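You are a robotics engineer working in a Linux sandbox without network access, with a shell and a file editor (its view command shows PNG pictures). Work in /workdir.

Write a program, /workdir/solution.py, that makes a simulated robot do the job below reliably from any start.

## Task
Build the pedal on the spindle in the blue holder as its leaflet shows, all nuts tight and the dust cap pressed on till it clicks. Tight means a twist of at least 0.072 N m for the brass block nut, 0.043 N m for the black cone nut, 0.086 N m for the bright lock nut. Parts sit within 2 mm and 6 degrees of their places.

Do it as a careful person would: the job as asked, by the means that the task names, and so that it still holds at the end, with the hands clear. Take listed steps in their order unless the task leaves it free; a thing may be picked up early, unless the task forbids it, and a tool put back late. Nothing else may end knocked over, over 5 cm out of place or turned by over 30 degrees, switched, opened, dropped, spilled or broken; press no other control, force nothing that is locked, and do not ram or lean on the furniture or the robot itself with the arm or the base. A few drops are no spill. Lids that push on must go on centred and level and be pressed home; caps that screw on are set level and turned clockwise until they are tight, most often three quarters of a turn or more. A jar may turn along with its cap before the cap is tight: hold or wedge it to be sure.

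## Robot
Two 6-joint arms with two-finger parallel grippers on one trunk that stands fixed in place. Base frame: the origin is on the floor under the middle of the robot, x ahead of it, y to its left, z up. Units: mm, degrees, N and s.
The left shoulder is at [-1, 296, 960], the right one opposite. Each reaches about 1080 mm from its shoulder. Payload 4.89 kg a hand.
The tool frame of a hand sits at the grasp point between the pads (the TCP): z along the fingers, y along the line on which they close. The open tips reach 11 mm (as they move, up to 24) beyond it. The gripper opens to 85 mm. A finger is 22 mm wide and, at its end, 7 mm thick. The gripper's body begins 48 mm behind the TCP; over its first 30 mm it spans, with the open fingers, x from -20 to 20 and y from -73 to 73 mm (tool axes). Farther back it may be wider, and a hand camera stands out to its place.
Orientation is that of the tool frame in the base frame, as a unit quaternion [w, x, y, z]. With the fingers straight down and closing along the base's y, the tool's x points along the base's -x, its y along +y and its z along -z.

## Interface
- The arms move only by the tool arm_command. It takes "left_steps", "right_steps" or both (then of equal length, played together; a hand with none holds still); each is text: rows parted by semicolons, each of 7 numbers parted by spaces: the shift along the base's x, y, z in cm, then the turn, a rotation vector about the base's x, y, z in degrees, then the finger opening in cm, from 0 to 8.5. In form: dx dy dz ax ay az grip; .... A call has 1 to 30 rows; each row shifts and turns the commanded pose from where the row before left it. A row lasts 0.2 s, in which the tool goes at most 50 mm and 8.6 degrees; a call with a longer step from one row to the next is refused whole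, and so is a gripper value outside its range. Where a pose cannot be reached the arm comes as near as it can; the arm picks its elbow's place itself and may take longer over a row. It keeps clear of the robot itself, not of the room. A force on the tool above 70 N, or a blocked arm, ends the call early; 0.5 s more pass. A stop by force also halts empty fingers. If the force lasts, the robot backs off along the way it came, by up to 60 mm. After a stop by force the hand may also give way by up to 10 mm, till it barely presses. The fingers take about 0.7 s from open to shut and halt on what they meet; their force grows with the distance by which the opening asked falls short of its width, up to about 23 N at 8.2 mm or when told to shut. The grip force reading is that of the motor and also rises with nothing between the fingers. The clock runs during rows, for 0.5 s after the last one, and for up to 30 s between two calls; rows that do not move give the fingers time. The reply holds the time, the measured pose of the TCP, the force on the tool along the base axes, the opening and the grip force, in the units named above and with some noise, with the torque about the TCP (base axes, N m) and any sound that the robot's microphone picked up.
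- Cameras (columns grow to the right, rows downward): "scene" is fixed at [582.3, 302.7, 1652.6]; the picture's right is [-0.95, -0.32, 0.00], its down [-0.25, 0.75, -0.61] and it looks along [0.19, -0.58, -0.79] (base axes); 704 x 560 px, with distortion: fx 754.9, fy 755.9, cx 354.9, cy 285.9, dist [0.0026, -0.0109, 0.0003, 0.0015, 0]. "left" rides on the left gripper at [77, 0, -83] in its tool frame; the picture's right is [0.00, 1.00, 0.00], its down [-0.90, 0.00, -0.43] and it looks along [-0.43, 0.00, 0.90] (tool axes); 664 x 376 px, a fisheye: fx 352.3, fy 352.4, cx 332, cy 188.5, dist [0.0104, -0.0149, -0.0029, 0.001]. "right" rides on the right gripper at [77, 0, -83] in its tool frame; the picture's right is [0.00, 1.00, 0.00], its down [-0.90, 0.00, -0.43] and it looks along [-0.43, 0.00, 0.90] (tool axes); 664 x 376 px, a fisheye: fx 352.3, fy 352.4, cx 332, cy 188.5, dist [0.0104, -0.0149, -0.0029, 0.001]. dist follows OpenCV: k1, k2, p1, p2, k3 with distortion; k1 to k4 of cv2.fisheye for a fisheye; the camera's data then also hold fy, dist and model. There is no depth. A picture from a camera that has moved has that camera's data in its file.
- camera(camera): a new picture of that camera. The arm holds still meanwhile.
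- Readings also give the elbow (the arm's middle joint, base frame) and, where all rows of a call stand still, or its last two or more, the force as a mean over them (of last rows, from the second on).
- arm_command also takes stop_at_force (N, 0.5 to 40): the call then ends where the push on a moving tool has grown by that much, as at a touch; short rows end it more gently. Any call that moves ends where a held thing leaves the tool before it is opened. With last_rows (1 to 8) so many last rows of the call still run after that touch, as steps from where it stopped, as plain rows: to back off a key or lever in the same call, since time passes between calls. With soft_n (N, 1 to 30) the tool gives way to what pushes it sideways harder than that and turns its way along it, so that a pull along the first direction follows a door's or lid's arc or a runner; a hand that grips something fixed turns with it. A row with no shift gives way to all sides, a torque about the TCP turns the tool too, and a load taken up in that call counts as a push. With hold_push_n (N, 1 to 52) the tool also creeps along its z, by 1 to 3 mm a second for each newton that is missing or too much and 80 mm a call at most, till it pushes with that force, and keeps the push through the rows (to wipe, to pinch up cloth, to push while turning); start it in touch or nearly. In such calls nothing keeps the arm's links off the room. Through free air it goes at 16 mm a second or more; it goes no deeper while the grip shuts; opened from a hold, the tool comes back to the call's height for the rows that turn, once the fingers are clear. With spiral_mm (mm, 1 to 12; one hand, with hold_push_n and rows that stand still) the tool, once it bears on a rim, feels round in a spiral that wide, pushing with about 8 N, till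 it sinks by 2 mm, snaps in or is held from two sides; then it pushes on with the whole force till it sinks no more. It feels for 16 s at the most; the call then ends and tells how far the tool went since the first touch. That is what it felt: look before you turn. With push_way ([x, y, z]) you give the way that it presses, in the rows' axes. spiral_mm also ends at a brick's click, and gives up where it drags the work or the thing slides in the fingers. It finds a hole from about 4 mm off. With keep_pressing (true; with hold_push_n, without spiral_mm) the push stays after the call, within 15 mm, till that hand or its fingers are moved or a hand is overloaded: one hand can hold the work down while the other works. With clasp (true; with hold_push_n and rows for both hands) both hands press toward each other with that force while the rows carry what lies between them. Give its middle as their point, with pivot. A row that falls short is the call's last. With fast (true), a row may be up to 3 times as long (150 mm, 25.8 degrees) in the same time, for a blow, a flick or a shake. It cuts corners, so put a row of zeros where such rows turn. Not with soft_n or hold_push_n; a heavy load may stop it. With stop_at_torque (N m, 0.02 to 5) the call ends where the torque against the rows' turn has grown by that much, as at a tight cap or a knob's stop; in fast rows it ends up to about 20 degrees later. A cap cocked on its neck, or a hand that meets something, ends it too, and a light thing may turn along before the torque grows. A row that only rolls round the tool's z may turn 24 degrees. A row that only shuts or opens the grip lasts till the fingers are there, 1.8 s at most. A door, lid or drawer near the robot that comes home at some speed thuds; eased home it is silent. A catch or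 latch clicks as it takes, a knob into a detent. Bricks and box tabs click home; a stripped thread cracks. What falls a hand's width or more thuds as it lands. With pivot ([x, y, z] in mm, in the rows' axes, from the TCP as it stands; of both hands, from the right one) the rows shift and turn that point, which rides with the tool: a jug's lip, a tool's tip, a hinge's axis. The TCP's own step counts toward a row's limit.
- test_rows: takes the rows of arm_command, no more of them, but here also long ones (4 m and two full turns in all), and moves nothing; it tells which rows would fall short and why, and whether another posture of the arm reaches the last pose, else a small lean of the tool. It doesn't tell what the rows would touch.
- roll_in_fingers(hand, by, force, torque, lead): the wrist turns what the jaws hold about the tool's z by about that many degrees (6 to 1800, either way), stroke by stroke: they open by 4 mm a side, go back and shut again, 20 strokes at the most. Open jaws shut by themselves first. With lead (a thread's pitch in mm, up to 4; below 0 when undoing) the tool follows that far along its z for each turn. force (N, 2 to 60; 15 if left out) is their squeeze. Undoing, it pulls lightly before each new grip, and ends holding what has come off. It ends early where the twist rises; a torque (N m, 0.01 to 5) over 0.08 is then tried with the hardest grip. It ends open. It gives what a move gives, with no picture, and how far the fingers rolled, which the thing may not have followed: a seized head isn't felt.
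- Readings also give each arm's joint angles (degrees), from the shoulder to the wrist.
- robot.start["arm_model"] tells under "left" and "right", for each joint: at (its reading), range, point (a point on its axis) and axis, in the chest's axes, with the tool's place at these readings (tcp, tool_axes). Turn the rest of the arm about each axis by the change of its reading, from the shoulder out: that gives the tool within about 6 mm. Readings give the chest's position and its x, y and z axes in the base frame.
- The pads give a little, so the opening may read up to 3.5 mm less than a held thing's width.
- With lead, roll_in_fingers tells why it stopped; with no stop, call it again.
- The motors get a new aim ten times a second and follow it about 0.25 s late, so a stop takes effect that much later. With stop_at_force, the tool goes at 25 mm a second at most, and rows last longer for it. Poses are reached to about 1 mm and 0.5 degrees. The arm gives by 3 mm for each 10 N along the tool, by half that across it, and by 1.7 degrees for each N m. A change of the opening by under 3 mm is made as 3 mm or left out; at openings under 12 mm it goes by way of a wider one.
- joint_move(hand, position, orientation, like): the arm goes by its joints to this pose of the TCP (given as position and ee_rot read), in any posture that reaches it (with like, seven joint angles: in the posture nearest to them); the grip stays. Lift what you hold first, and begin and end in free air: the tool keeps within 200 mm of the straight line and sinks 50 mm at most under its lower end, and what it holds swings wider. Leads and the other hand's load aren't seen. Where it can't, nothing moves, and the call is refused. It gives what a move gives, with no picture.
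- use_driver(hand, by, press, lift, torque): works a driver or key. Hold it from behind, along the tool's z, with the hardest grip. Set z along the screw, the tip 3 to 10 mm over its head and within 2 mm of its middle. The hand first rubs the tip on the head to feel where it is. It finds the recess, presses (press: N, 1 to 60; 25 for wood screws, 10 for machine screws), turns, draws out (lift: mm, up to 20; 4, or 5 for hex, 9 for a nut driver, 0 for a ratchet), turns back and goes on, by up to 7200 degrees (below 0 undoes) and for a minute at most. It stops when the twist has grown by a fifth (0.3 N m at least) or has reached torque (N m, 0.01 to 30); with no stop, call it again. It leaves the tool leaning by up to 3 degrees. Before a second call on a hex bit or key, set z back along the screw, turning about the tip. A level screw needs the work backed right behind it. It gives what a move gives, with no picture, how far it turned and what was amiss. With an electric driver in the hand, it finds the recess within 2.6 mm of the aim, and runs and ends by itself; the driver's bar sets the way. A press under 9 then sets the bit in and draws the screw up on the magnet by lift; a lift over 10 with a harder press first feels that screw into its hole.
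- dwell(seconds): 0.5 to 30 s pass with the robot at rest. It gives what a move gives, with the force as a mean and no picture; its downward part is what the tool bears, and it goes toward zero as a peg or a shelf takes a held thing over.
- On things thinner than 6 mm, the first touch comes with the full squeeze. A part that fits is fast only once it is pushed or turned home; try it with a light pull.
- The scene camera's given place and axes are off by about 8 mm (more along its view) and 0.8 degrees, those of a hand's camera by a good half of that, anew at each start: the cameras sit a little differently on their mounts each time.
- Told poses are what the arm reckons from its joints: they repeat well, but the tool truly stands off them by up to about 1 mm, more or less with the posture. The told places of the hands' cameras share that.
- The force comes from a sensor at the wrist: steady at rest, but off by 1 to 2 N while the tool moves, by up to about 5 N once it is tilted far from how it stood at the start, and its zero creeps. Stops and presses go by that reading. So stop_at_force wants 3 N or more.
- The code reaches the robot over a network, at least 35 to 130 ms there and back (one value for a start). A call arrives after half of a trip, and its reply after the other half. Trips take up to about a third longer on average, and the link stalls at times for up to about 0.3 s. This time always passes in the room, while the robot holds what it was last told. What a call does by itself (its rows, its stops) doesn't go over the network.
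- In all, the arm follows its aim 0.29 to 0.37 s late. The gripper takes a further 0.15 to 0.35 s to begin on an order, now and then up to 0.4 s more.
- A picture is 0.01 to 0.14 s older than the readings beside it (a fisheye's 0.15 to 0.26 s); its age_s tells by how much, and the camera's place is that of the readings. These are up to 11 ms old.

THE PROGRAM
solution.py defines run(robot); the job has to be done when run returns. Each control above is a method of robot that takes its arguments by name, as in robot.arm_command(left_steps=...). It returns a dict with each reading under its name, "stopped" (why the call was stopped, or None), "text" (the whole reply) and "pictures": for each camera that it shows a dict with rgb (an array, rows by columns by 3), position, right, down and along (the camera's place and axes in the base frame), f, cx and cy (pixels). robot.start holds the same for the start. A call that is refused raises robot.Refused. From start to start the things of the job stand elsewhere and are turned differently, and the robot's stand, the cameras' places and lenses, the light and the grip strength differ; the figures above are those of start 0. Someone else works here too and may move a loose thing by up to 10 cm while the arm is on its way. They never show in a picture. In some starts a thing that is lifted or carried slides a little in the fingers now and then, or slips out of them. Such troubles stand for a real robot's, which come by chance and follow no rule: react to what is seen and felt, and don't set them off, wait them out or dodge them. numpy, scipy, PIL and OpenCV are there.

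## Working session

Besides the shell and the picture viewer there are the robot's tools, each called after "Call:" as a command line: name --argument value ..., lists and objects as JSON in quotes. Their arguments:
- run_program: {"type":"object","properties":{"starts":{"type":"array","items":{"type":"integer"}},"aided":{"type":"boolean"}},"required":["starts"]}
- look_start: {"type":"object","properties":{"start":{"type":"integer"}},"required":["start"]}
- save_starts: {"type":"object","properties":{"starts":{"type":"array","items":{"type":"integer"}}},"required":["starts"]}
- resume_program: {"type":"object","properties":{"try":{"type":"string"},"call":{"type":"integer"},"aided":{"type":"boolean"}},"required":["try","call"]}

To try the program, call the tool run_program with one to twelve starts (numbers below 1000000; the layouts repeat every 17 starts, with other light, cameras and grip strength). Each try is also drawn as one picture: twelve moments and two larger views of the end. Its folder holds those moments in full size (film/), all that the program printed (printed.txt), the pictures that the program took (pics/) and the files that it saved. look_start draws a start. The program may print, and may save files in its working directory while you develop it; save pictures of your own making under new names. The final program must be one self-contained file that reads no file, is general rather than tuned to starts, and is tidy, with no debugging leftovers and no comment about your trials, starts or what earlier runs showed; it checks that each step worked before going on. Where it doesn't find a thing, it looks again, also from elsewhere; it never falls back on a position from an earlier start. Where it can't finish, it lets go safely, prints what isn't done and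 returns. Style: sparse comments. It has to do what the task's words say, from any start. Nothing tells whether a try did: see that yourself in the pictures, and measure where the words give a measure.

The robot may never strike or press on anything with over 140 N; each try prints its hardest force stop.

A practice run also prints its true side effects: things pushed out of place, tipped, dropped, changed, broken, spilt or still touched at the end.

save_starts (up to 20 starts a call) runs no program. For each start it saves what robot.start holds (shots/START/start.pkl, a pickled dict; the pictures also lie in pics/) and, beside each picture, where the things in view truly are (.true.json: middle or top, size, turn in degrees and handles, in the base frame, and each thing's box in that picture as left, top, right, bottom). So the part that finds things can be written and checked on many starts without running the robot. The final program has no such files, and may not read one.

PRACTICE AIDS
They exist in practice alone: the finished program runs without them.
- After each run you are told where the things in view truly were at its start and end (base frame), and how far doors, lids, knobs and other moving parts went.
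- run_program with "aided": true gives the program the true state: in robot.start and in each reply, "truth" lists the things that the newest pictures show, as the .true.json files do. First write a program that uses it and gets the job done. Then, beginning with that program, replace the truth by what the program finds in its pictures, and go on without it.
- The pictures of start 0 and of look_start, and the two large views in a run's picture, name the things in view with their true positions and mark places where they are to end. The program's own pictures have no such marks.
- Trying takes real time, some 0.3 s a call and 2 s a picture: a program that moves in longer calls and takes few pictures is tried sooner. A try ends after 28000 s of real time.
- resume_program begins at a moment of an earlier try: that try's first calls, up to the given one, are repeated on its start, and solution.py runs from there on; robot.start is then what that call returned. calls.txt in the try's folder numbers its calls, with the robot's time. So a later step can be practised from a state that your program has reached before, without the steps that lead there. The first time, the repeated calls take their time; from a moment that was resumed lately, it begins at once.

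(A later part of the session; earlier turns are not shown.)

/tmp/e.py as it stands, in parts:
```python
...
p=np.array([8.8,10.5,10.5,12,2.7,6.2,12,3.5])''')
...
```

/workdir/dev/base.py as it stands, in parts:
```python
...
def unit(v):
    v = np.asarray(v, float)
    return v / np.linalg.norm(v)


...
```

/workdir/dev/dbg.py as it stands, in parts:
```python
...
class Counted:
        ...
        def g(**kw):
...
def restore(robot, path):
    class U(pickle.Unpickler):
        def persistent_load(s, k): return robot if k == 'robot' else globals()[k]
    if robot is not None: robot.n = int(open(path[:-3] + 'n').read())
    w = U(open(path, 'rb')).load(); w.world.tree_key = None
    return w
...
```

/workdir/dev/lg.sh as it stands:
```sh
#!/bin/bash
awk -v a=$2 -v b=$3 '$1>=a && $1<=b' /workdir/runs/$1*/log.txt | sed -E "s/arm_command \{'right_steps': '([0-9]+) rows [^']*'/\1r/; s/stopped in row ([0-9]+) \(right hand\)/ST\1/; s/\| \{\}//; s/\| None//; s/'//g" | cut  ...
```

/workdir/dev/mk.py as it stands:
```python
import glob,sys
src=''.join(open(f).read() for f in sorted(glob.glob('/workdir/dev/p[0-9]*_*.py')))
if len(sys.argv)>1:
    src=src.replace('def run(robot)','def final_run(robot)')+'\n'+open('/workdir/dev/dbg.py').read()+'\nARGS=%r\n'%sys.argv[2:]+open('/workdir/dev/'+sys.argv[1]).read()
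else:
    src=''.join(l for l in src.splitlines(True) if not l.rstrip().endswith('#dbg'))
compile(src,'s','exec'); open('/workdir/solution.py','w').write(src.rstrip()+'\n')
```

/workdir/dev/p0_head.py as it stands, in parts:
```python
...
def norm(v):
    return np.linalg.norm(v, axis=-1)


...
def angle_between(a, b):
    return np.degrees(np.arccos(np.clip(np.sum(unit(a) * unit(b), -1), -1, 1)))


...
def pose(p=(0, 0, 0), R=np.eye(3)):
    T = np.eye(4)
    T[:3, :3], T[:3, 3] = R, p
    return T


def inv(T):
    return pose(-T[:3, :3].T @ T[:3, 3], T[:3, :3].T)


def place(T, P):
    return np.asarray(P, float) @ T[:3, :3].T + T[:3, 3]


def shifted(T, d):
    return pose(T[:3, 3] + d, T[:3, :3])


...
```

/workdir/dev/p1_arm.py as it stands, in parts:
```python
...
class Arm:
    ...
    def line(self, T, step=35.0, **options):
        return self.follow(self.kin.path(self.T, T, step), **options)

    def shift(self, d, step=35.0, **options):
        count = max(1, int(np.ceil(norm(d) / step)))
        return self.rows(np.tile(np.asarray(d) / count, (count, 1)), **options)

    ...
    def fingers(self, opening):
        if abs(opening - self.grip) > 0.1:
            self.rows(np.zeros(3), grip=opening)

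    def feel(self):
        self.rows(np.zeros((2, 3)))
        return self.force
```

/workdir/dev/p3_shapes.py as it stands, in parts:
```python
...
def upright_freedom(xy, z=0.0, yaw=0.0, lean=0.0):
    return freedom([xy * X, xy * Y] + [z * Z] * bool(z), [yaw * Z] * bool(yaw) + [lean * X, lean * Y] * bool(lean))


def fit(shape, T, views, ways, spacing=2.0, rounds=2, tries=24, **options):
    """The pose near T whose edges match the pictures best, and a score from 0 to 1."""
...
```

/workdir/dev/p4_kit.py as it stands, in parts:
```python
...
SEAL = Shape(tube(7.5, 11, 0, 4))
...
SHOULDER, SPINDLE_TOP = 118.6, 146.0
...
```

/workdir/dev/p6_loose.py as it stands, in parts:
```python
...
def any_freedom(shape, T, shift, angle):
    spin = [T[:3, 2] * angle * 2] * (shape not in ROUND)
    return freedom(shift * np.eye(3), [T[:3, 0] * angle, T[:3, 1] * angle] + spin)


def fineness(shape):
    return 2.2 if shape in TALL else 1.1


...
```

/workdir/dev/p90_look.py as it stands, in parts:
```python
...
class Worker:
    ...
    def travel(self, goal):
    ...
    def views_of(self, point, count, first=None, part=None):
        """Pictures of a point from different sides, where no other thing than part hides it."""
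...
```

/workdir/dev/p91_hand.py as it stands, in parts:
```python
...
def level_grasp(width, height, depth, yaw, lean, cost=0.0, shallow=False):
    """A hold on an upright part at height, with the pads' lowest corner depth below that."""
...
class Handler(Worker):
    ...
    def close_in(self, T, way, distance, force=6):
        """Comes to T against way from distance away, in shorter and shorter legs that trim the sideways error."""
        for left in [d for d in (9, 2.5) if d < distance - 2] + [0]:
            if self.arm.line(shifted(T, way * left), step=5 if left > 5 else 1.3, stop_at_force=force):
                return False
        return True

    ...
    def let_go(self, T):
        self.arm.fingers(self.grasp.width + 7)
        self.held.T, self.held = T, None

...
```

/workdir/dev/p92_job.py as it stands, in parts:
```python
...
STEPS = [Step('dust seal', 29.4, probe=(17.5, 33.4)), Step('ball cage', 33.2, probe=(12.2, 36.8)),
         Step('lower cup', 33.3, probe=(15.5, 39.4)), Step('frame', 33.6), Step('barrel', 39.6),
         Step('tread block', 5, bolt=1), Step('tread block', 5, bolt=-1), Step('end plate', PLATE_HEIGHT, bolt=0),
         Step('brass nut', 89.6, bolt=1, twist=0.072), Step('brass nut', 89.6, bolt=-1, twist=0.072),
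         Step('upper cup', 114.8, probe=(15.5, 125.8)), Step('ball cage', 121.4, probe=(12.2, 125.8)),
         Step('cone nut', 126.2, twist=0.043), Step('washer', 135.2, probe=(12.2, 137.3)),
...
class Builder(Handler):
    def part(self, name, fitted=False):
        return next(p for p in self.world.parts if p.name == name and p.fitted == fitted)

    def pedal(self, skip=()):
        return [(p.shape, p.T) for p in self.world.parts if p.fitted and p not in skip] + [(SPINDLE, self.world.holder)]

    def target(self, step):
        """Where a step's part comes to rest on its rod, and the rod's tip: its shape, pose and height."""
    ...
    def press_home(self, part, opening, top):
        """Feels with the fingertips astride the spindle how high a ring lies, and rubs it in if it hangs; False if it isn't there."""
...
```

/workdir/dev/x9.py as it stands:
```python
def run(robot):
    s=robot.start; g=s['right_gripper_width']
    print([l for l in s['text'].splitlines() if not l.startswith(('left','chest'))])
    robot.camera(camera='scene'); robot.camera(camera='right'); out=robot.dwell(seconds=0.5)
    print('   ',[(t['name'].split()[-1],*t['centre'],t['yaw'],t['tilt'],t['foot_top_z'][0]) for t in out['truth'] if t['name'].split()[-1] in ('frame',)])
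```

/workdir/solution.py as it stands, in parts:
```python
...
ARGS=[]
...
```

Call:
resume_program --try "055_start73" --call 223 --aided true

```text
start 73: the program ran to its end; ended at 416 s after 3 calls; force stops 1, the hardest at 285 N; side effects: none; picture: runs/057_start73/film.png
truly, at the start (base frame, mm): dust seal middle [621.0, -572.0, 759.0], turned -90.0 degrees; ball cage middle [621.0, -507.0, 759.0], turned -90.0 degrees; ball cage middle [746.0, -443.0, 759.0], turned -90.0 degrees; pedal cup middle [684.0, -572.0, 762.0], turned -90.0 degrees; pedal cup middle [684.0, -507.0, 758.0], turned -90.0 degrees; pedal cage frame middle [849.0, -161.0, 770.0], turned -85.0 degrees; chrome barrel middle [623.0, -195.0, 792.0], turned -91.0 degrees; tread block middle [600.0, -244.0, 751.0], turned -9.0 degrees; tread block middle [844.0, -254.0, 781.0], turned 152.0 degrees; outer end plate middle [696.0, -100.0, 759.0], turned -91.0 degrees; spindle washer middle [746.0, -573.0, 758.0], turned -90.0 degrees; brass block nut middle [571.0, -67.0, 761.0], turned -91.0 degrees; brass block nut middle [570.0, -127.0, 761.0], turned -91.0 degrees; black cone nut middle [746.0, -508.0, 761.0], turned -90.0 degrees; bright lock nut middle [811.0, -563.0, 760.0], turned -90.0 degrees; black dust cap middle [573.0, -362.0, 752.0], turned -161.0 degrees
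truly, at the end (base frame, mm): dust seal middle [675.0, -315.0, 772.0], turned 88.0 degrees; ball cage middle [675.0, -315.0, 776.0], turned -89.0 degrees; ball cage middle [746.0, -443.0, 759.0], turned -90.0 degrees; pedal cup middle [675.0, -315.0, 779.0], turned -89.0 degrees; pedal cup middle [684.0, -507.0, 758.0], turned -90.0 degrees; pedal cage frame middle [805.0, -196.0, 753.0], turned -95.0 degrees; chrome barrel middle [623.0, -195.0, 792.0], turned -91.0 degrees; tread block middle [491.0, -315.0, 781.0], turned 90.0 degrees; tread block middle [844.0, -254.0, 781.0], turned 152.0 degrees; outer end plate middle [696.0, -100.0, 759.0], turned -91.0 degrees; spindle washer middle [746.0, -573.0, 758.0], turned -90.0 degrees; brass block nut middle [571.0, -67.0, 761.0], turned -91.0 degrees; brass block nut middle [570.0, -127.0, 761.0], turned -91.0 degrees; black cone nut middle [746.0, -508.0, 761.0], turned -90.0 degrees; bright lock nut middle [811.0, -563.0, 760.0], turned -90.0 degrees; black dust cap middle [573.0, -362.0, 752.0], turned -161.0 degrees
['clock: 415.0', 'right_position: [735.4, -196.7, 894.4]', 'right_ee_rot: [-0.05, -0.021, 0.997, -0.047]', 'right_wrist_force: [-0.4, -0.9, 0.3]', 'right_moment: [0.17, -0.06, -0.03]', 'right_gripper_width: 48.8', 'right_grasp_force: 0.0', 'right_joint angles: [9.0, 38.7, 0.0, 73.2, 105.6, 94.5, 6.9]', 'right_elbow: [321.2, -371.9, 1292.0]', "right joints allow a turn about the tool's z of: [160.0, -180.0]", 'heard: thud', 'stops so far: 1, the hardest at 285 N', 'stopped in row 9 (right hand): the held thing left the tool; the commanded pose is now the measured one']
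    [('frame', 805.0, -196.0, 753.0, -95.0, 102, 729.0)]
```

Call:
resume_program --try "055_start73" --call 354 --aided true

```text
start 73: the program ran to its end; ended at 626 s after 3 calls; force stops 0; side effects: scrap tray was pushed out of place; picture: runs/058_start73/film.png
truly, at the start (base frame, mm): dust seal middle [621.0, -572.0, 759.0], turned -90.0 degrees; ball cage middle [621.0, -507.0, 759.0], turned -90.0 degrees; ball cage middle [746.0, -443.0, 759.0], turned -90.0 degrees; pedal cup middle [684.0, -572.0, 762.0], turned -90.0 degrees; pedal cup middle [684.0, -507.0, 758.0], turned -90.0 degrees; pedal cage frame middle [849.0, -161.0, 770.0], turned -85.0 degrees; chrome barrel middle [623.0, -195.0, 792.0], turned -91.0 degrees; tread block middle [600.0, -244.0, 751.0], turned -9.0 degrees; tread block middle [844.0, -254.0, 781.0], turned 152.0 degrees; outer end plate middle [696.0, -100.0, 759.0], turned -91.0 degrees; spindle washer middle [746.0, -573.0, 758.0], turned -90.0 degrees; brass block nut middle [571.0, -67.0, 761.0], turned -91.0 degrees; brass block nut middle [570.0, -127.0, 761.0], turned -91.0 degrees; black cone nut middle [746.0, -508.0, 761.0], turned -90.0 degrees; bright lock nut middle [811.0, -563.0, 760.0], turned -90.0 degrees; black dust cap middle [573.0, -362.0, 752.0], turned -161.0 degrees
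truly, at the end (base frame, mm): ball cage middle [746.0, -443.0, 759.0], turned -90.0 degrees; pedal cup middle [675.0, -315.0, 779.0], turned -89.0 degrees; pedal cup middle [684.0, -507.0, 758.0], turned -90.0 degrees; pedal cage frame middle [380.0, -57.0, 748.0], turned 56.0 degrees; chrome barrel middle [623.0, -195.0, 792.0], turned -91.0 degrees; tread block middle [491.0, -315.0, 781.0], turned 90.0 degrees; tread block middle [844.0, -254.0, 781.0], turned 152.0 degrees; outer end plate middle [696.0, -100.0, 759.0], turned -91.0 degrees; spindle washer middle [746.0, -573.0, 758.0], turned -90.0 degrees; brass block nut middle [571.0, -67.0, 761.0], turned -91.0 degrees; brass block nut middle [570.0, -127.0, 761.0], turned -91.0 degrees; black cone nut middle [746.0, -508.0, 761.0], turned -90.0 degrees; bright lock nut middle [811.0, -563.0, 760.0], turned -90.0 degrees; black dust cap middle [573.0, -362.0, 752.0], turned -161.0 degrees; worn pulley middle [600.0, 244.0, 761.0], turned -90.0 degrees; pulley middle [606.0, 160.0, 761.0], turned -74.0 degrees
['clock: 624.6', 'right_position: [286.2, 231.5, 762.0]', 'right_ee_rot: [-0.236, -0.538, 0.703, -0.4]', 'right_wrist_force: [-2.0, 2.3, 0.8]', 'right_moment: [-0.07, -0.12, 0.25]', 'right_gripper_width: 49.2', 'right_grasp_force: 0.0', 'right_joint angles: [67.7, 77.8, 0.0, 22.8, 48.9, 113.6, 4.4]', 'right_elbow: [211.2, -32.9, 1050.0]', "right joints allow a turn about the tool's z of: [170.0, -180.0]", 'stops so far: 1, the hardest at 285 N']
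    [('frame', 380.0, -57.0, 748.0, 56.0, 97, 729.0)]
```

```bash
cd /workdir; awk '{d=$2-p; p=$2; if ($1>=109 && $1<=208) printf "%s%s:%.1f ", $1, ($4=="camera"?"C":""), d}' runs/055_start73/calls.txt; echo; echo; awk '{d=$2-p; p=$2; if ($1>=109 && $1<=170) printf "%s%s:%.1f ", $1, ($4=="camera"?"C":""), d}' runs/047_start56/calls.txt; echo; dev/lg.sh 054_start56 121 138
```

```text
109C:0.2 110:4.5 111:4.2 112:0.9 113C:0.2 114:2.4 115:1.8 116:1.3 117:2.0 118:1.1 119:1.6 120:1.7 121:7.0 122:1.0 123C:0.1 124:1.0 125:1.0 126:1.1 127:6.8 128:2.3 129:1.0 130:1.7 131:0.9 132:1.7 133:1.3 134:1.2 135:0.9 136:1.4 137:0.9 138:2.7 139:4.2 140:5.6 141:1.0 142:1.3 143:1.6 144:4.6 145:5.1 146:1.0 147C:0.1 148:2.4 149:1.9 150:1.2 151:1.3 152:1.2 153:1.5 154:1.8 155:6.2 156:0.9 157C:0.2 158:1.2 159:1.0 160:0.9 161:5.3 162:1.0 163:1.2 164:4.5 165:1.4 166:1.1 167:1.0 168:1.3 169:1.0 170:2.3 171:1.0 172:1.3 173:1.6 174:4.8 175:4.8 176:0.9 177C:0.1 178:2.4 179:2.0 180:1.1 181:1.4 182:1.1 183:1.5 184:1.8 185:7.9 186:0.9 187C:0.2 188:1.0 189:0.9 190:1.2 191:6.7 192:3.5 193:1.3 194:1.4 195:0.9 196:1.3 197:1.0 198:3.2 199:0.9 200:1.4 201:1.5 202:1.5 203:4.0 204:1.0 205C:0.1 206:3.1 207:0.9 208C:0.2 

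109C:0.2 110:4.0 111:4.6 112:1.2 113C:0.2 114:2.6 115:1.9 116:1.2 117:2.1 118:1.3 119:1.8 120:1.9 121:6.0 122:1.1 123C:0.3 124:1.5 125:1.0 126:1.3 127:6.9 128:2.6 129:1.7 130:1.3 131:1.2 132:1.5 133:1.0 134:2.5 135:4.3 136:1.9 137:1.1 138:1.4 139:1.7 140:3.9 141:5.4 142:1.1 143C:0.2 144:2.6 145:1.9 146:1.5 147:1.5 148:1.2 149:1.7 150:1.8 151:7.9 152:1.1 153C:0.2 154:1.2 155:1.1 156:1.3 157:3.8 158:1.1 159:2.0 160:6.1 161:2.2 162:1.3 163:1.1 164:1.5 165:1.1 166:2.4 167:1.1 168:1.4 169:1.7 170:4.3 
121 216.6 16r} -> p [674.7, -280.6, 920.4] w 20.9 F [-0.6, 0.9, -0.3] M [-0.11, -0.07, 0.08]  
122 217.5 1r} -> p [674.8, -281.0, 920.6] w 20.9 F [-0.94, 0.95, -0.08] M [-0.12, -0.1, 0.1]  
124 218.6 1r} -> p [675.3, -309.2, 921.0] w 20.9 F [-1.1, 1.7, 0.0] M [-0.19, -0.1, 0.11]  
125 219.5 1r, stop_at_force: 3.5} -> p [674.9, -308.8, 917.1] w 20.9 F [-1.2, 1.8, 0.1] M [-0.19, -0.11, 0.13]  
126 220.6 2r, stop_at_force: 3.5} -> p [674.8, -308.8, 912.8] w 20.9 F [-1.1, 1.4, 0.2] M [-0.13, -0.11, 0.13]  
127 227.3 30r, stop_at_force: 3.5} -> p [674.1, -309.0, 806.2] w 20.9 F [-1.1, 1.8, 0.2] M [-0.16, -0.11, 0.1]  
128 229.6 8r, stop_at_force: 3.5} -> p [674.8, -309.0, 795.7] w 20.9 F [-0.7, 1.2, 2.2] M [-0.18, -0.15, 0.12]  
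129 231.1 1r} -> p [674.7, -309.1, 794.6] w 28.8 F [-0.65, 1.32, 1.39] M [-0.1, -0.08, 0.11]  
130 232.2 2r} -> p [675.0, -308.9, 805.5] w 29.3 F [-0.4, 1.3, -0.7] M [-0.21, -0.03, 0.06]  
131 233.2 1r} -> p [674.9, -310.3, 806.6] w 28.8 F [-1.0, 1.5, -0.7] M [-0.21, -0.1, 0.1]  
132 234.5 1r} -> p [675.0, -311.3, 806.7] w 18.0 F [-0.98, 1.38, -0.37] M [-0.16, -0.1, 0.11]  
133 235.4 1r, stop_at_force: 3} -> p [675.0, -310.0, 806.8] w 18.0 F [-0.7, 1.8, -0.1] M [-0.21, -0.07, 0.09]  
134 237.9 10r, stop_at_force: 3} -> p [674.5, -309.9, 799.2] w 20.9 F [-0.6, 1.8, 0.3] M [-0.14, -0.11, 0.12] | ST10: the force on the tool changed by as much as was aske
135 239.4 1r} -> p [674.7, -310.0, 805.4] w 20.9 F [-0.9, 1.7, -0.4] M [-0.21, -0.09, 0.1]  
136 240.5 1r} -> p [674.7, -310.0, 805.4] w 28.8 F [-1.01, 1.59, -0.65] M [-0.21, -0.09, 0.12]  
137 242.0 4r} -> p [674.4, -286.6, 838.5] w 28.8 F [-0.8, 1.7, -0.3] M [-0.2, -0.09, 0.09]  
138 246.5 1r} -> p [674.4, -286.8, 838.3] w 26.0 F [-0.91, 1.75, -0.49] M [-0.24, -0.1, 0.1]  
```

```bash
cd /workdir; for d in runs/0[2-5][0-9]_*; do [ -f $d/log.txt ] && awk '/== seal/,/== cage/' $d/printed.txt | grep "lower\|probe\|!!\|found" | awk -v d=$(basename $d) 'BEGIN{s=d} $1=="lower"{s=s" L"$2"/"$4} $1=="found"{s=s" f"$2} $1=="probe"{s=s" P"$4"(w"$NF")"} $1=="!!"{s=s" !!"$2} END{if (NR) print s}'; done | cut -c1-170; grep -l "above 70\|70 N" runs/*/log.txt | head -20
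```

```text
027_start17 L31.1/32.4 P0.4(w-0.3])
027_start19 L31.5/32.4 P0.4(w3.6]) !!105 !!106 !!107
028_start18 L31.8/32.4 P0.4(w3.2])
028_start21 L32.9/32.4 P0.8(w1.6])
028_start22 L33.0/32.4 P0.5(w11.5])
028_start30 L33.6/31.4 f0 L31.0/31.4 P3.9(w-1.7]) P0.1(w-0.6])
028_start32 L33.4/32.4 P0.5(w1.5])
029_start17 !!111 !!112 !!113 !!115 !!116 !!117 !!118 !!119 !!120 !!121 !!122 !!123 !!125 !!126 !!127 !!128 !!129 L32.8/32.4 !!130 !!132 !!133 !!134 !!135 !!136 !!137 P0.
029_start18 L34.2/31.4 P0.6(w18.1)
029_start20 L32.1/32.4 P0.3(w17.2)
029_start22 L35.0/31.4 P0.4(w17.9)
029_start25 L31.5/32.4 P0.6(w18.0)
029_start30 L31.5/31.4 P0.3(w17.9)
037_start23 L31.3/31.4 P-0.3(w20.9)
037_start24 L31.5/32.4 P0.2(w17.2)
037_start26 L33.0/32.4 P0.3(w17.2)
037_start27 L31.9/32.4 P-1.1(w20.8)
037_start28 L32.0/32.4 P-0.4(w20.9)
037_start29 L33.4/32.4 P0.3(w17.5)
037_start31 L32.9/32.4 P0.6(w17.8)
037_start33 L31.5/32.4 P0.2(w18.0)
043_start35 L33.1/32.4 P-0.5(w20.7)
043_start36 L33.8/32.4 P0.4(w17.0)
043_start38 L33.1/32.4 P0.2(w17.6)
043_start39 L33.3/32.4 P0.2(w17.2)
043_start42 L31.0/31.4 P0.4(w18.0)
043_start47 L33.6/32.4 P-0.1(w17.0)
043_start48 L30.9/31.4 P0.2(w18.0)
043_start49 L32.8/32.4 P0.6(w17.3)
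043_start50 L31.2/32.4 P0.2(w17.9)
043_start51 L31.8/32.4 P0.4(w18.1)
045_start47 L32.6/33.4 P-0.8(w20.7)
045_start48 L33.3/32.4 P0.3(w18.0)
045_start49 L33.3/32.4 P0.5(w17.3)
045_start50 L30.8/32.4 P0.2(w17.2)
049_start55 L32.9/31.4 f0 L32.6/31.4 P0.2(w18.0)
049_start59 L33.3/32.4 P0.4(w17.6)
049_start63 L33.0/31.4 f0 L32.4/31.4 P0.5(w17.9)
054_start52 L33.2/32.4 P0.7(w17.6)
054_start55 L33.1/32.4 P0.5(w18.0)
054_start56 L31.3/32.4 P-0.5(w20.9)
054_start57 L32.2/32.4 P0.2(w20.8)
054_start59 L31.0/31.4 P0.7(w17.6)
054_start63 L32.8/32.4 P-0.0(w17.9)
054_start64 L31.1/31.4 P0.2(w18.0)
054_start65 L31.6/32.4 P0.1(w18.1)
054_start66 L32.7/32.4 P0.5(w17.2)
054_start68 L33.5/31.4 P0.1(w17.9)
runs/027_start19/log.txt
```

```bash
cd /workdir; dev/lg.sh 027_start19 96 108 210; echo; n=$(grep -m1 "CK seal" runs/028_start30/printed.txt | awk '{print $4}'); dev/lg.sh 028_start30 $((n-14)) $n 200; echo;  n=$(grep -m1 "CK seal" runs/028_start22/printed.txt | awk '{print $4}'); dev/lg.sh 028_start22 $((n-6)) $n 200; cat dev/p7_world.py
```

```text
96 158.2 9r, stop_at_force: 3.5} -> p [676.3, -260.6, 795.5] w 20.9 F [0.8, -0.6, 2.3] M [0.16, 0.05, -0.04] | ST9: the force on the tool changed by as much as was asked; the commanded pose now lies on the rows
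97 159.2 1r} -> p [676.3, -260.6, 795.5] w 20.9 F [0.82, -0.48, 1.96] M [0.18, 0.05, -0.03]  
99 161.4 1r} -> p [676.3, -260.6, 795.5] w 29.3 F [0.76, -0.41, 1.86] M [0.18, 0.08, -0.04]  
100 162.6 2r} -> p [675.9, -260.6, 806.9] w 29.3 F [0.5, -0.4, 0.5] M [0.09, 0.06, -0.05]  
101 163.6 1r} -> p [675.9, -260.6, 807.1] w 29.3 F [0.7, -0.2, 0.7] M [0.08, 0.07, -0.06]  
102 165.0 1r} -> p [675.9, -260.6, 807.2] w 15.1 F [0.6, -0.25, 0.76] M [0.08, 0.05, -0.05]  
103 166.0 1r, stop_at_force: 3} -> p [675.8, -260.6, 807.2] w 15.1 F [1.1, 0.0, 1.2] M [0.1, 0.09, -0.08]  
104 168.3 10r, stop_at_force: 3} -> p [676.3, -260.4, 800.0] w 15.1 F [0.4, 0.5, 3.6] M [0.1, 0.08, -0.05] | ST9: the force on the tool changed by as much as was asked; the commanded pose now lies on the rows l
105 169.1 1r} -> p [676.8, -260.6, 800.5] w 15.1 F [1.0, 0.7, 1.2] M [0.01, 0.06, -0.03] | ST1: the force on the tool passed its limit at 70 N (the readings are from after the stop); the commanded pose is now t
106 170.5 1r} -> p [676.4, -260.5, 800.0] w 29.3 F [0.98, 0.06, 1.27] M [0.05, 0.06, -0.02]  | {stops so far: 1, the hardest at 70 N}
107 172.2 4r} -> p [682.6, -238.3, 832.7] w 29.3 F [1.0, 0.5, 1.5] M [0.07, 0.07, -0.07]  | {stops so far: 1, the hardest at 70 N}
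108 177.7 1r} -> p [682.7, -238.3, 832.7] w 26.1 F [1.02, 0.28, 1.16] M [0.09, 0.07, -0.07]  | {stops so far: 1, the hardest at 70 N}

157 267.2 1r} -> p [624.9, -258.2, 801.1] w 20.8 F [1.8, -0.3, -1.4] M [-0.06, 0.21, -0.21]  
158 269.1 6r, stop_at_force: 3.5} -> p [625.4, -258.5, 795.7] w 20.8 F [1.5, -0.3, 1.3] M [-0.1, 0.13, -0.17]  
159 270.0 1r} -> p [625.4, -258.5, 795.7] w 20.8 F [1.41, -0.32, 1.39] M [-0.09, 0.11, -0.15]  
161 271.4 1r} -> p [625.3, -258.7, 794.6] w 28.8 F [1.25, -0.22, -0.2] M [-0.07, 0.13, -0.16]  
162 272.5 2r} -> p [625.2, -258.6, 805.6] w 28.8 F [1.4, -0.2, -2.0] M [-0.13, 0.17, -0.17]  
163 273.4 1r} -> p [624.9, -260.2, 806.6] w 28.8 F [1.2, -0.4, -1.9] M [-0.09, 0.17, -0.15]  
164 275.0 1r} -> p [624.8, -260.1, 806.6] w 17.9 F [1.38, -0.14, -2.0] M [-0.13, 0.15, -0.16]  
165 275.9 1r, stop_at_force: 3} -> p [624.7, -260.1, 806.6] w 17.9 F [1.4, -0.4, -1.8] M [-0.09, 0.16, -0.16]  
166 278.3 10r, stop_at_force: 3} -> p [625.9, -260.5, 803.5] w 17.9 F [1.2, 0.0, -1.7] M [-0.11, 0.15, -0.14] | ST9: the force on the tool changed by as much as was asked; the commanded pose now lies 
167 282.4 17r} -> p [623.7, -260.1, 805.7] w 17.9 F [1.6, -0.3, -2.1] M [-0.12, 0.18, -0.18]  
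168 284.8 9r, stop_at_force: 3} -> p [624.8, -259.7, 799.7] w 17.9 F [1.6, -0.7, -0.6] M [-0.02, 0.21, -0.18] | ST9: the force on the tool changed by as much as was asked; the commanded pose now lies 
169 285.7 1r} -> p [624.7, -259.8, 805.5] w 17.9 F [1.4, 0.3, -2.2] M [-0.2, 0.17, -0.17]  
170 287.0 1r} -> p [624.8, -259.8, 805.6] w 28.8 F [1.35, 0.02, -2.19] M [-0.16, 0.18, -0.19]  
171 288.5 4r} -> p [624.5, -236.6, 838.6] w 28.8 F [1.4, -0.2, -1.9] M [-0.13, 0.15, -0.18]  

135 231.2 1r} -> p [675.1, -309.6, 808.4] w 29.2 F [-0.2, -0.6, -0.2] M [0.06, 0.0, 0.01]  
136 232.7 1r} -> p [675.1, -309.6, 808.4] w 17.2 F [-0.31, -0.34, -0.07] M [0.04, -0.03, 0.02]  
137 233.7 1r, stop_at_force: 3} -> p [674.0, -310.5, 808.2] w 17.2 F [0.0, -0.5, 0.1] M [0.1, 0.0, 0.01]  
138 236.5 12r, stop_at_force: 3} -> p [674.2, -310.4, 799.3] w 17.2 F [-7.1, 0.1, 11.5] M [-0.99, -0.19, 0.06] | ST11: the force on the tool changed by as much as was asked; the commanded pose now lie
139 237.6 1r} -> p [674.3, -310.6, 805.5] w 17.2 F [-1.2, 0.1, 0.1] M [0.0, -0.12, 0.09]  
140 239.0 1r} -> p [674.2, -310.6, 805.3] w 29.2 F [-0.46, -0.13, -0.06] M [0.04, -0.05, 0.03]  
141 240.6 4r} -> p [674.7, -288.0, 838.1] w 29.2 F [0.3, -0.6, 0.0] M [0.08, 0.03, -0.03]  
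# ---------------------------------------------------------------- keeping clear of things

class Part:
    def __init__(self, name, shape, T):
        self.name, self.shape, self.T = name, shape, T
        self.fitted = self.doubtful = self.checked = False

    @property
    def middle(self):
        return place(self.T, self.shape.middle)


@functools.lru_cache(200)
def hand_boxes(opening):
    """Low and high corners, in the tool frame, of boxes that cover the gripper and its camera."""
    half, tip = opening / 2, pad_tip(opening)
    elbow, knuckle = np.array([55.2 + 7 * np.sqrt(opening / 85), -63.5 - 0.28 * opening]), np.array([half + 25.7, tip - 51])
    finger = [(11, half, half + 7, tip - 38, tip), (8, half + 7, half + 12, tip - 45, tip - 6),
              (20.5, half - 1, half + 31, -60, tip - 39), (20.5, max(half - 10, 0), half + 31, -60, -38),
              (15, 30, elbow[0] + 9, -98, elbow[1])]
    finger += [(15, y - 9, y + 9, z - 9, z + 9) for y, z in np.linspace(elbow, knuckle, 5)]
    boxes = [((-x, min(s * y0, s * y1), z0), (x, max(s * y0, s * y1), z1)) for x, y0, y1, z0, z1 in finger for s in (-1, 1)]
    boxes += [((-21, -44, -80), (21, 44, -47)), ((-33, -44, -100), (33, 44, -79)), ((-41, -41, -150), (41, 41, -98)),
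              ((-59, -20, -122), (-34, 20, -79)), ((65, -17, -112), (99, 17, -79)), ((37, -11, -128), (82, 11, -97))]
    return np.array(boxes, float)


def corners(boxes):
    return np.concatenate([np.stack([boxes[:, i, 0], boxes[:, j, 1], boxes[:, k, 2]], -1)
                           for i, j, k in itertools.product((0, 1), repeat=3)])


class World:
    """What stands where, and how clear of it the arm would be."""
    FAR = 15.0

    def __init__(self, kin):
        self.kin, self.holder, self.site, self.table = kin, None, None, None
        self.fixed, self.parts, self.boards, self.walls, self.bad_spots = [], [], [], [], []
        self.leaflets, self.tree_key, self.last_tree = np.zeros((0, 3)), None, None

    def support(self, P):
        """The height of the table, board or holder under points."""
        height = np.full(np.shape(P)[:-1], self.table)
        for shape, T in [(BOARD, T) for T in self.boards] + [(HOLDER_BLOCK, self.holder)]:
            over = shape.distance(place(inv(T), P) * [1, 1, 0] + 4 * Z) < 0
            height = np.where(over, self.table + shape.size[2], height)
        return height

    def solids(self, skip=()):
        return self.fixed + [(p.shape, p.T) for p in self.parts if p not in skip and p.T is not None]

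    def points(self, skip=()):
        P = np.vstack([place(T, shape.skin) for shape, T in self.solids(skip)] + [self.leaflets])
        return P[P[:, 2] > self.table + 1].astype(np.float32)

    def free_spots(self, part):
        """Places on the table in front of the holder: first those with room round them and far from its edge."""
        spots = level_grid(self.site, np.arange(-320, -120, 45), np.arange(-90, 300, 45)).reshape(-1, 3)
        P = self.points([part])
        free = cKDTree(np.vstack([P] + self.bad_spots)[:, :2]).query(spots[:, :2])[0]
        tall = cKDTree(P[P[:, 2] > self.table + 27, :2]).query(spots[:, :2])[0]
        worth = np.minimum(free, 100) + np.minimum(tall, 170) - norm(spots - place(self.site, [-180, 60, 0])) / 5
        worth -= np.maximum(-185 - place(inv(self.site), spots)[:, 0], 0) ** 2 / 90
        return [spots[i] for i in np.argsort(-worth) if free[i] > 62 and spots[i, 0] > 385]

    def tree(self):
        """A search tree of the points of all things, built anew when a part has moved."""
        key = tuple(np.round(p.middle / 2).tobytes() for p in self.parts if p.T is not None), len(self.leaflets)
        if key != self.tree_key:
            self.tree_key, self.last_tree = key, cKDTree(self.points()[::2])
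        return self.last_tree

    def room(self, poses):
        """How far the arm's links stay from the walls, the table and the things on it; negative out of reach."""
        elbow, wrist1, wrist2, centre, _ = self.kin.solve(poses)[2]
        fore, along = unit(elbow - wrist1), poses[..., :3, 2]
        links = np.stack([elbow, wrist1, wrist2, centre, (wrist1 + wrist2) / 2, (wrist2 + centre) / 2, centre + 60 * along,
                          wrist1 + 70 * fore, wrist1 + 140 * fore, wrist1 + 210 * fore], -2)
        radii = np.array([66, 68, 66, 64, 54, 52, 52, 56, 56, 56])
        gap = np.minimum(links[..., 2] - self.table, self.tree().query(links, distance_upper_bound=110)[0]) - radii
        for inward, offset in self.walls:
            gap = np.minimum(gap, links @ inward - offset - 54)
        return np.where(self.kin.reaches(poses), gap.min(-1), -99)

    def clearance(self, poses, opening, P, load=None, floor=-99.0):
        """The least gap between the hand, with its load (shape, place in the hand), and the points P, table or walls."""
        boxes, least = hand_boxes(opening).astype(np.float32), self.FAR
        outer, low, high = corners(boxes), boxes[:, 0].min(0) - self.FAR, boxes[:, 1].max(0) + self.FAR
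        for T in np.reshape(poses, (-1, 4, 4)):
            ends = place(T, outer)
            least = min([least, ends[:, 2].min() - self.table] + [(ends @ inward).min() - offset for inward, offset in self.walls])
            q = (P - T[:3, 3].astype(np.float32)) @ T[:3, :3].astype(np.float32)
            near = q[(q[:, 2] < high[2]) & (q[:, 2] > low[2])]
            near = near[((near[:, :2] > low[:2]) & (near[:, :2] < high[:2])).all(1), None]
            if len(near):
                outside = np.maximum(boxes[:, 0] - near, near - boxes[:, 1])
                least = min(least, (norm(np.maximum(outside, 0)) + np.minimum(outside.max(-1), 0)).min())
            if load is not None:
                least = min(least, load[0].distance(place(inv(load[1]), q), self.FAR).min(),
                            place(T @ load[1], load[0].skin)[:, 2].min() - self.table)
            if least < floor:
                break
        return least
```

```bash
cd /workdir/dev; sed -i "s/in ('frame',)/in ('seal',)/" x9.py; python mk.py x9.py
```

```text
(no output)
```

Call:
resume_program --try "055_start73" --call 139 --aided true

```text
start 73: the program ran to its end; ended at 252 s after 3 calls; force stops 1, the hardest at 285 N; side effects: none; picture: runs/059_start73/film.png
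truly, at the start (base frame, mm): dust seal middle [621.0, -572.0, 759.0], turned -90.0 degrees; ball cage middle [621.0, -507.0, 759.0], turned -90.0 degrees; ball cage middle [746.0, -443.0, 759.0], turned -90.0 degrees; pedal cup middle [684.0, -572.0, 762.0], turned -90.0 degrees; pedal cup middle [684.0, -507.0, 758.0], turned -90.0 degrees; pedal cage frame middle [849.0, -161.0, 770.0], turned -85.0 degrees; chrome barrel middle [623.0, -195.0, 792.0], turned -91.0 degrees; tread block middle [600.0, -244.0, 751.0], turned -9.0 degrees; tread block middle [844.0, -254.0, 781.0], turned 152.0 degrees; outer end plate middle [696.0, -100.0, 759.0], turned -91.0 degrees; spindle washer middle [746.0, -573.0, 758.0], turned -90.0 degrees; brass block nut middle [571.0, -67.0, 761.0], turned -91.0 degrees; brass block nut middle [570.0, -127.0, 761.0], turned -91.0 degrees; black cone nut middle [746.0, -508.0, 761.0], turned -90.0 degrees; bright lock nut middle [811.0, -563.0, 760.0], turned -90.0 degrees; black dust cap middle [573.0, -362.0, 752.0], turned -161.0 degrees
truly, at the end (base frame, mm): dust seal middle [675.0, -315.0, 772.0], turned 87.0 degrees; ball cage middle [621.0, -507.0, 759.0], turned -90.0 degrees; ball cage middle [746.0, -443.0, 759.0], turned -90.0 degrees; pedal cup middle [684.0, -572.0, 762.0], turned -90.0 degrees; pedal cup middle [684.0, -507.0, 758.0], turned -90.0 degrees; pedal cage frame middle [849.0, -161.0, 770.0], turned -85.0 degrees; chrome barrel middle [623.0, -195.0, 792.0], turned -91.0 degrees; tread block middle [491.0, -315.0, 781.0], turned 90.0 degrees; tread block middle [844.0, -254.0, 781.0], turned 152.0 degrees; outer end plate middle [696.0, -100.0, 759.0], turned -91.0 degrees; spindle washer middle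 [746.0, -573.0, 758.0], turned -90.0 degrees; brass block nut middle [571.0, -67.0, 761.0], turned -91.0 degrees; black cone nut middle [746.0, -508.0, 761.0], turned -90.0 degrees; bright lock nut middle [811.0, -563.0, 760.0], turned -90.0 degrees; black dust cap middle [573.0, -362.0, 752.0], turned -161.0 degrees; block board middle [670.0, -134.0, 754.0], turned -91.0 degrees
['clock: 250.8', 'right_position: [673.7, -313.9, 826.2]', 'right_ee_rot: [0.184, 0.756, -0.581, 0.239]', 'right_wrist_force: [-0.4, 1.6, 0.7]', 'right_moment: [-0.1, -0.02, 0.0]', 'right_gripper_width: 17.3', 'right_grasp_force: 0.0', 'right_joint angles: [10.2, 35.4, 0.0, 101.9, 140.5, 125.0, -95.7]', 'right_elbow: [301.2, -368.9, 1307.0]', "right joints allow a turn about the tool's z of: [270.0, -80.0]", 'stops so far: 1, the hardest at 285 N']
    [('seal', 675.0, -315.0, 772.0, 87.0, 0, 770.0)]
```

```bash
cd /workdir/dev; cat > x10.py <<'EOF'
def run(robot):
    robot=Counted(robot,limit=700)
    w=restore(robot,glob.glob('/workdir/runs/%s*/ck_seal.pkl'%ARGS[0])[0]); w.__class__=Builder
    arm=w.arm; seal=w.part('dust seal',True)
    for opening in (17.5,19.8):
        seated=pose(w.world.holder[:3,3])@level_grasp(opening,33.4,0,90,-35).G
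        arm.fingers(30); w.travel(shifted(seated,20*Z)); arm.fingers(opening)
        for dy in (0,.7,-.7,1.4,-1.4,2.0,-2.0):
            row=[]
            for dx in (-2,-1.3,-.7,0,.7,1.3,2,0):
                S=shifted(seated,dy*seated[:3,1]+dx*unit(np.cross(seated[:3,1],Z)))
                arm.line(shifted(S,6*Z),step=6)
                why=arm.line(shifted(S,-4*Z),step=1.2,stop_at_force=3)
                row.append('%5.1f/%4.1f%s'%(arm.p[2]-seated[2,3],arm.width,' !!'+re.findall(r'at (\d+) N',why)[0] if why and 'limit' in why else '' if why else '-')+(' F%.0f'%norm(arm.force) if norm(arm.force)>5 else ''))
            print(opening,dy,' '.join(row))
        arm.shift(12*Z,step=6)
    print('.'*1500)
EOF
python mk.py x10.py 049_start55
```

```text
(no output)
```

Call:
resume_program --try "049_start55" --call 107 --aided true

```text
start 55: the program ran to its end; ended at 547 s after 232 calls; force stops 0; side effects: none; picture: runs/060_start55/film.png
truly, at the start (base frame, mm): dust seal middle [691.0, -578.0, 759.0], turned -81.0 degrees; ball cage middle [681.0, -514.0, 759.0], turned -81.0 degrees; ball cage middle [794.0, -429.0, 759.0], turned -81.0 degrees; pedal cup middle [753.0, -568.0, 762.0], turned -81.0 degrees; pedal cup middle [743.0, -503.0, 758.0], turned -81.0 degrees; pedal cage frame middle [747.0, -191.0, 753.0], turned -3.0 degrees; chrome barrel middle [741.0, -207.0, 792.0], turned -92.0 degrees; tread block middle [593.0, -115.0, 781.0], turned -94.0 degrees; tread block middle [872.0, -63.0, 790.0], turned 103.0 degrees; outer end plate middle [814.0, -112.0, 759.0], turned -92.0 degrees; spindle washer middle [815.0, -558.0, 758.0], turned -81.0 degrees; brass block nut middle [690.0, -78.0, 761.0], turned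 -92.0 degrees; brass block nut middle [688.0, -138.0, 761.0], turned -92.0 degrees; black cone nut middle [804.0, -494.0, 761.0], turned -81.0 degrees; bright lock nut middle [877.0, -537.0, 760.0], turned -81.0 degrees; black dust cap middle [844.0, -332.0, 752.0], turned -53.0 degrees
truly, at the end (base frame, mm): dust seal middle [775.0, -314.0, 772.0], turned -76.0 degrees; ball cage middle [681.0, -514.0, 759.0], turned -81.0 degrees; ball cage middle [794.0, -429.0, 759.0], turned -81.0 degrees; pedal cup middle [753.0, -568.0, 762.0], turned -81.0 degrees; pedal cup middle [743.0, -503.0, 758.0], turned -81.0 degrees; pedal cage frame middle [747.0, -191.0, 753.0], turned -3.0 degrees; chrome barrel middle [741.0, -207.0, 792.0], turned -92.0 degrees; tread block middle [593.0, -115.0, 781.0], turned -94.0 degrees; tread block middle [872.0, -63.0, 790.0], turned 103.0 degrees; outer end plate middle [814.0, -112.0, 759.0], turned -92.0 degrees; spindle washer middle [815.0, -558.0, 758.0], turned -81.0 degrees; brass block nut middle [690.0, -78.0, 761.0], turned -92.0 degrees; brass block nut middle [688.0, -138.0, 761.0], turned -92.0 degrees; black cone nut middle [804.0, -494.0, 761.0], turned -81.0 degrees; bright lock nut middle [877.0, -537.0, 760.0], turned -81.0 degrees; black dust cap middle [844.0, -332.0, 752.0], turned -53.0 degrees
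7.6   0.1/17.6   0.2/18.0
17.5 -1.4   0.3/18.0  -0.2/18.0   0.1/18.0   0.2/18.0   0.2/18.0   0.1/17.6  -0.0/18.0  -0.1/18.0
17.5 2.0   0.2/17.6   0.4/18.0  -0.0/18.0  -0.0/18.0   0.4/17.6   0.2/18.0  -0.1/17.6   0.1/18.0
17.5 -2.0   0.1/18.0  -0.0/18.0   0.1/17.6   0.1/17.6  -0.1/18.0  -0.2/18.0  -0.1/17.6   0.2/18.0
19.8 0  -0.4/20.0  -0.1/20.0   0.1/20.0  -0.1/20.0  -0.1/20.0  -0.2/20.0  -0.2/20.0  -0.1/20.0
19.8 0.7   0.0/20.0  -0.2/20.0   0.2/20.0  -0.2/20.0  -0.1/20.0   0.1/20.0  -0.4/20.0  -0.2/20.0
19.8 -0.7  -0.4/20.0  -0.3/20.0  -0.2/20.0   0.1/20.0  -0.3/20.0  -0.4/20.0  -1.9/20.4  -0.1/20.0
19.8 1.4  -0.1/20.0  -0.1/20.0   0.3/20.0  -0.1/20.0   0.1/20.0  -0.2/20.0   0.0/20.0   0.1/20.0
19.8 -1.4  -0.1/20.0   0.1/20.0  -0.1/20.0   0.1/20.0  -0.1/20.0   0.1/20.0  -0.1/20.0  -0.1/20.0
19.8 2.0   0.0/19.6   0.0/20.0   0.0/20.0   0.0/20.0   0.0/20.0   0.1/20.0   0.0/20.0   0.0/20.0
19.8 -2.0  -0.1/20.0   0.0/20.0   0.0/20.0   0.1/20.0   0.1/20.0  -0.2/20.0   0.0/20.0   0.1/20.0
.........................................................................................................................................................................................................................................................................................................................................................................................................................................................................................................................................................................................................................................................................................................................................................................................................................................................................................................................................................................................................................................................................................................................................................................................................................................................................................................................................................................................................................................................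...................................................................................................
```

```bash
cd /workdir; grep -v "^\.\.\.\|^  !!" runs/060_*/printed.txt | cut -c1-200
```

```text
17.5 0   0.1/17.6   0.3/18.0   0.2/18.0  -0.0/18.0  -0.1/18.0   0.2/18.0  -0.0/18.0   0.2/18.0
17.5 0.7  -0.0/17.6   0.2/17.6   0.2/18.0  -0.0/17.6   0.1/18.0   0.2/17.6  -0.0/18.0   0.1/18.0
17.5 -0.7  -0.1/18.0   0.3/18.0   0.1/18.0   0.2/18.0  -0.0/18.0   0.2/18.0  -0.2/18.0  -0.0/17.6
17.5 1.4   0.1/17.6   0.1/18.0   0.3/17.6  -0.0/17.6   0.2/17.6   0.1/17.6   0.1/17.6   0.2/18.0
17.5 -1.4   0.3/18.0  -0.2/18.0   0.1/18.0   0.2/18.0   0.2/18.0   0.1/17.6  -0.0/18.0  -0.1/18.0
17.5 2.0   0.2/17.6   0.4/18.0  -0.0/18.0  -0.0/18.0   0.4/17.6   0.2/18.0  -0.1/17.6   0.1/18.0
17.5 -2.0   0.1/18.0  -0.0/18.0   0.1/17.6   0.1/17.6  -0.1/18.0  -0.2/18.0  -0.1/17.6   0.2/18.0
19.8 0  -0.4/20.0  -0.1/20.0   0.1/20.0  -0.1/20.0  -0.1/20.0  -0.2/20.0  -0.2/20.0  -0.1/20.0
19.8 0.7   0.0/20.0  -0.2/20.0   0.2/20.0  -0.2/20.0  -0.1/20.0   0.1/20.0  -0.4/20.0  -0.2/20.0
19.8 -0.7  -0.4/20.0  -0.3/20.0  -0.2/20.0   0.1/20.0  -0.3/20.0  -0.4/20.0  -1.9/20.4  -0.1/20.0
19.8 1.4  -0.1/20.0  -0.1/20.0   0.3/20.0  -0.1/20.0   0.1/20.0  -0.2/20.0   0.0/20.0   0.1/20.0
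19.8 -1.4  -0.1/20.0   0.1/20.0  -0.1/20.0   0.1/20.0  -0.1/20.0   0.1/20.0  -0.1/20.0  -0.1/20.0
19.8 2.0   0.0/19.6   0.0/20.0   0.0/20.0   0.0/20.0   0.0/20.0   0.1/20.0   0.0/20.0   0.0/20.0
19.8 -2.0  -0.1/20.0   0.0/20.0   0.0/20.0   0.1/20.0   0.1/20.0  -0.2/20.0   0.0/20.0   0.1/20.0
```

```bash
cd /workdir/dev; grep -n "def any_freedom" -A12 p*_*.py | head -40; grep -n "def upright_freedom" -A4 p*_*.py; grep -n "def freedom" -A8 p*_*.py; cat > x10.py <<'EOF'
def run(robot):
    robot=Counted(robot,limit=1500); rng=np.random.default_rng(1)
    w=restore(robot,glob.glob('/workdir/runs/%s*/ck_seal.pkl'%ARGS[0])[0]); w.__class__=Builder
    arm=w.arm; seal=w.part('dust seal',True); g=w.grasp; home=w.target(STEPS[0])[0]; seat=pose(home[:3,3],seal.T[:3,:3]); top=w.world.table+SPINDLE_TOP
    for k in range(44):
        print('== cycle',k)
        arm.fingers(32); T=seat@g.G; w.travel(shifted(T,20*Z)); w.close_in(shifted(T,2*Z),Z,18,3)
        w.hold=inv(arm.T)@seat; w.hold[1,3]=inv(g.G)[1,3]; arm.fingers(13); w.held=seal; seal.fitted=False
        arm.shift(14*Z,step=4)
        d=rng.normal(0,.7,3)*[1,1,0]
        # pads end at the ring's underside here, so let go 2 mm up as in the real job
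        arm.line(shifted(seat,10*Z+d)@inv(w.hold)); why=arm.line(shifted(seat,(1+(k%4>1))*Z+d)@inv(w.hold),step=1.2,stop_at_force=3.5)
        print('  down',d[:2],round((arm.T@w.hold)[2,3]-w.world.table,1),bool(why),arm.width)
        w.let_go(seat); seal.fitted=True
        if k%2:
            arm.shift(-40*arm.T[:3,2],step=12)
            views=w.views_of(seal.middle,2,30); o=w.pedal([seal])
            A,a=fit(SEAL,seat,views,upright_freedom(.8,1.2,0),fineness(SEAL),others=o)
            B,b=fit(SEAL,seat,views,any_freedom(SEAL,seat,1.2,6),fineness(SEAL),others=o)
            arm.feel(); t=[t for t in robot.last['truth'] if 'seal' in t['name']]
            print('  see',(A-seat)[:3,3],round(a,2),place(B,SEAL.middle)-seal.middle,angle_between(B[:3,2],Z).round(),round(b,2),[(t['centre'],t['tilt']) for t in t])
        w.press_home(seal,17.5,33.4)
    print('.'*1500)
EOF
python mk.py x10.py 049_start55
```

```text
p6_loose.py:157:def any_freedom(shape, T, shift, angle):
p6_loose.py-158-    spin = [T[:3, 2] * angle * 2] * (shape not in ROUND)
p6_loose.py-159-    return freedom(shift * np.eye(3), [T[:3, 0] * angle, T[:3, 1] * angle] + spin)
p6_loose.py-160-
p6_loose.py-161-
p6_loose.py-162-def fineness(shape):
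p6_loose.py-163-    return 2.2 if shape in TALL else 1.1
p6_loose.py-164-
p6_loose.py-165-
p6_loose.py-166-def best_fit(shape, guesses, views, shift, angle, others=()):
p6_loose.py-167-    views = nearest_views(views, place(guesses[0], shape.middle), 6)
p6_loose.py-168-    if not views:
p6_loose.py-169-        return guesses[0], 0.0
p3_shapes.py:260:def upright_freedom(xy, z=0.0, yaw=0.0, lean=0.0):
p3_shapes.py-261-    return freedom([xy * X, xy * Y] + [z * Z] * bool(z), [yaw * Z] * bool(yaw) + [lean * X, lean * Y] * bool(lean))
p3_shapes.py-262-
p3_shapes.py-263-
p3_shapes.py-264-def fit(shape, T, views, ways, spacing=2.0, rounds=2, tries=24, **options):
p3_shapes.py:255:def freedom(shifts=(), turns=()):
p3_shapes.py-256-    """The ways a fit may move, as columns: shift vectors (mm) and turn vectors (degrees) of a likely size."""
p3_shapes.py-257-    return np.array([[*s, 0, 0, 0] for s in shifts] + [[0, 0, 0, *t] for t in turns], float).T
p3_shapes.py-258-
p3_shapes.py-259-
p3_shapes.py-260-def upright_freedom(xy, z=0.0, yaw=0.0, lean=0.0):
p3_shapes.py-261-    return freedom([xy * X, xy * Y] + [z * Z] * bool(z), [yaw * Z] * bool(yaw) + [lean * X, lean * Y] * bool(lean))
p3_shapes.py-262-
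p3_shapes.py-263-
```

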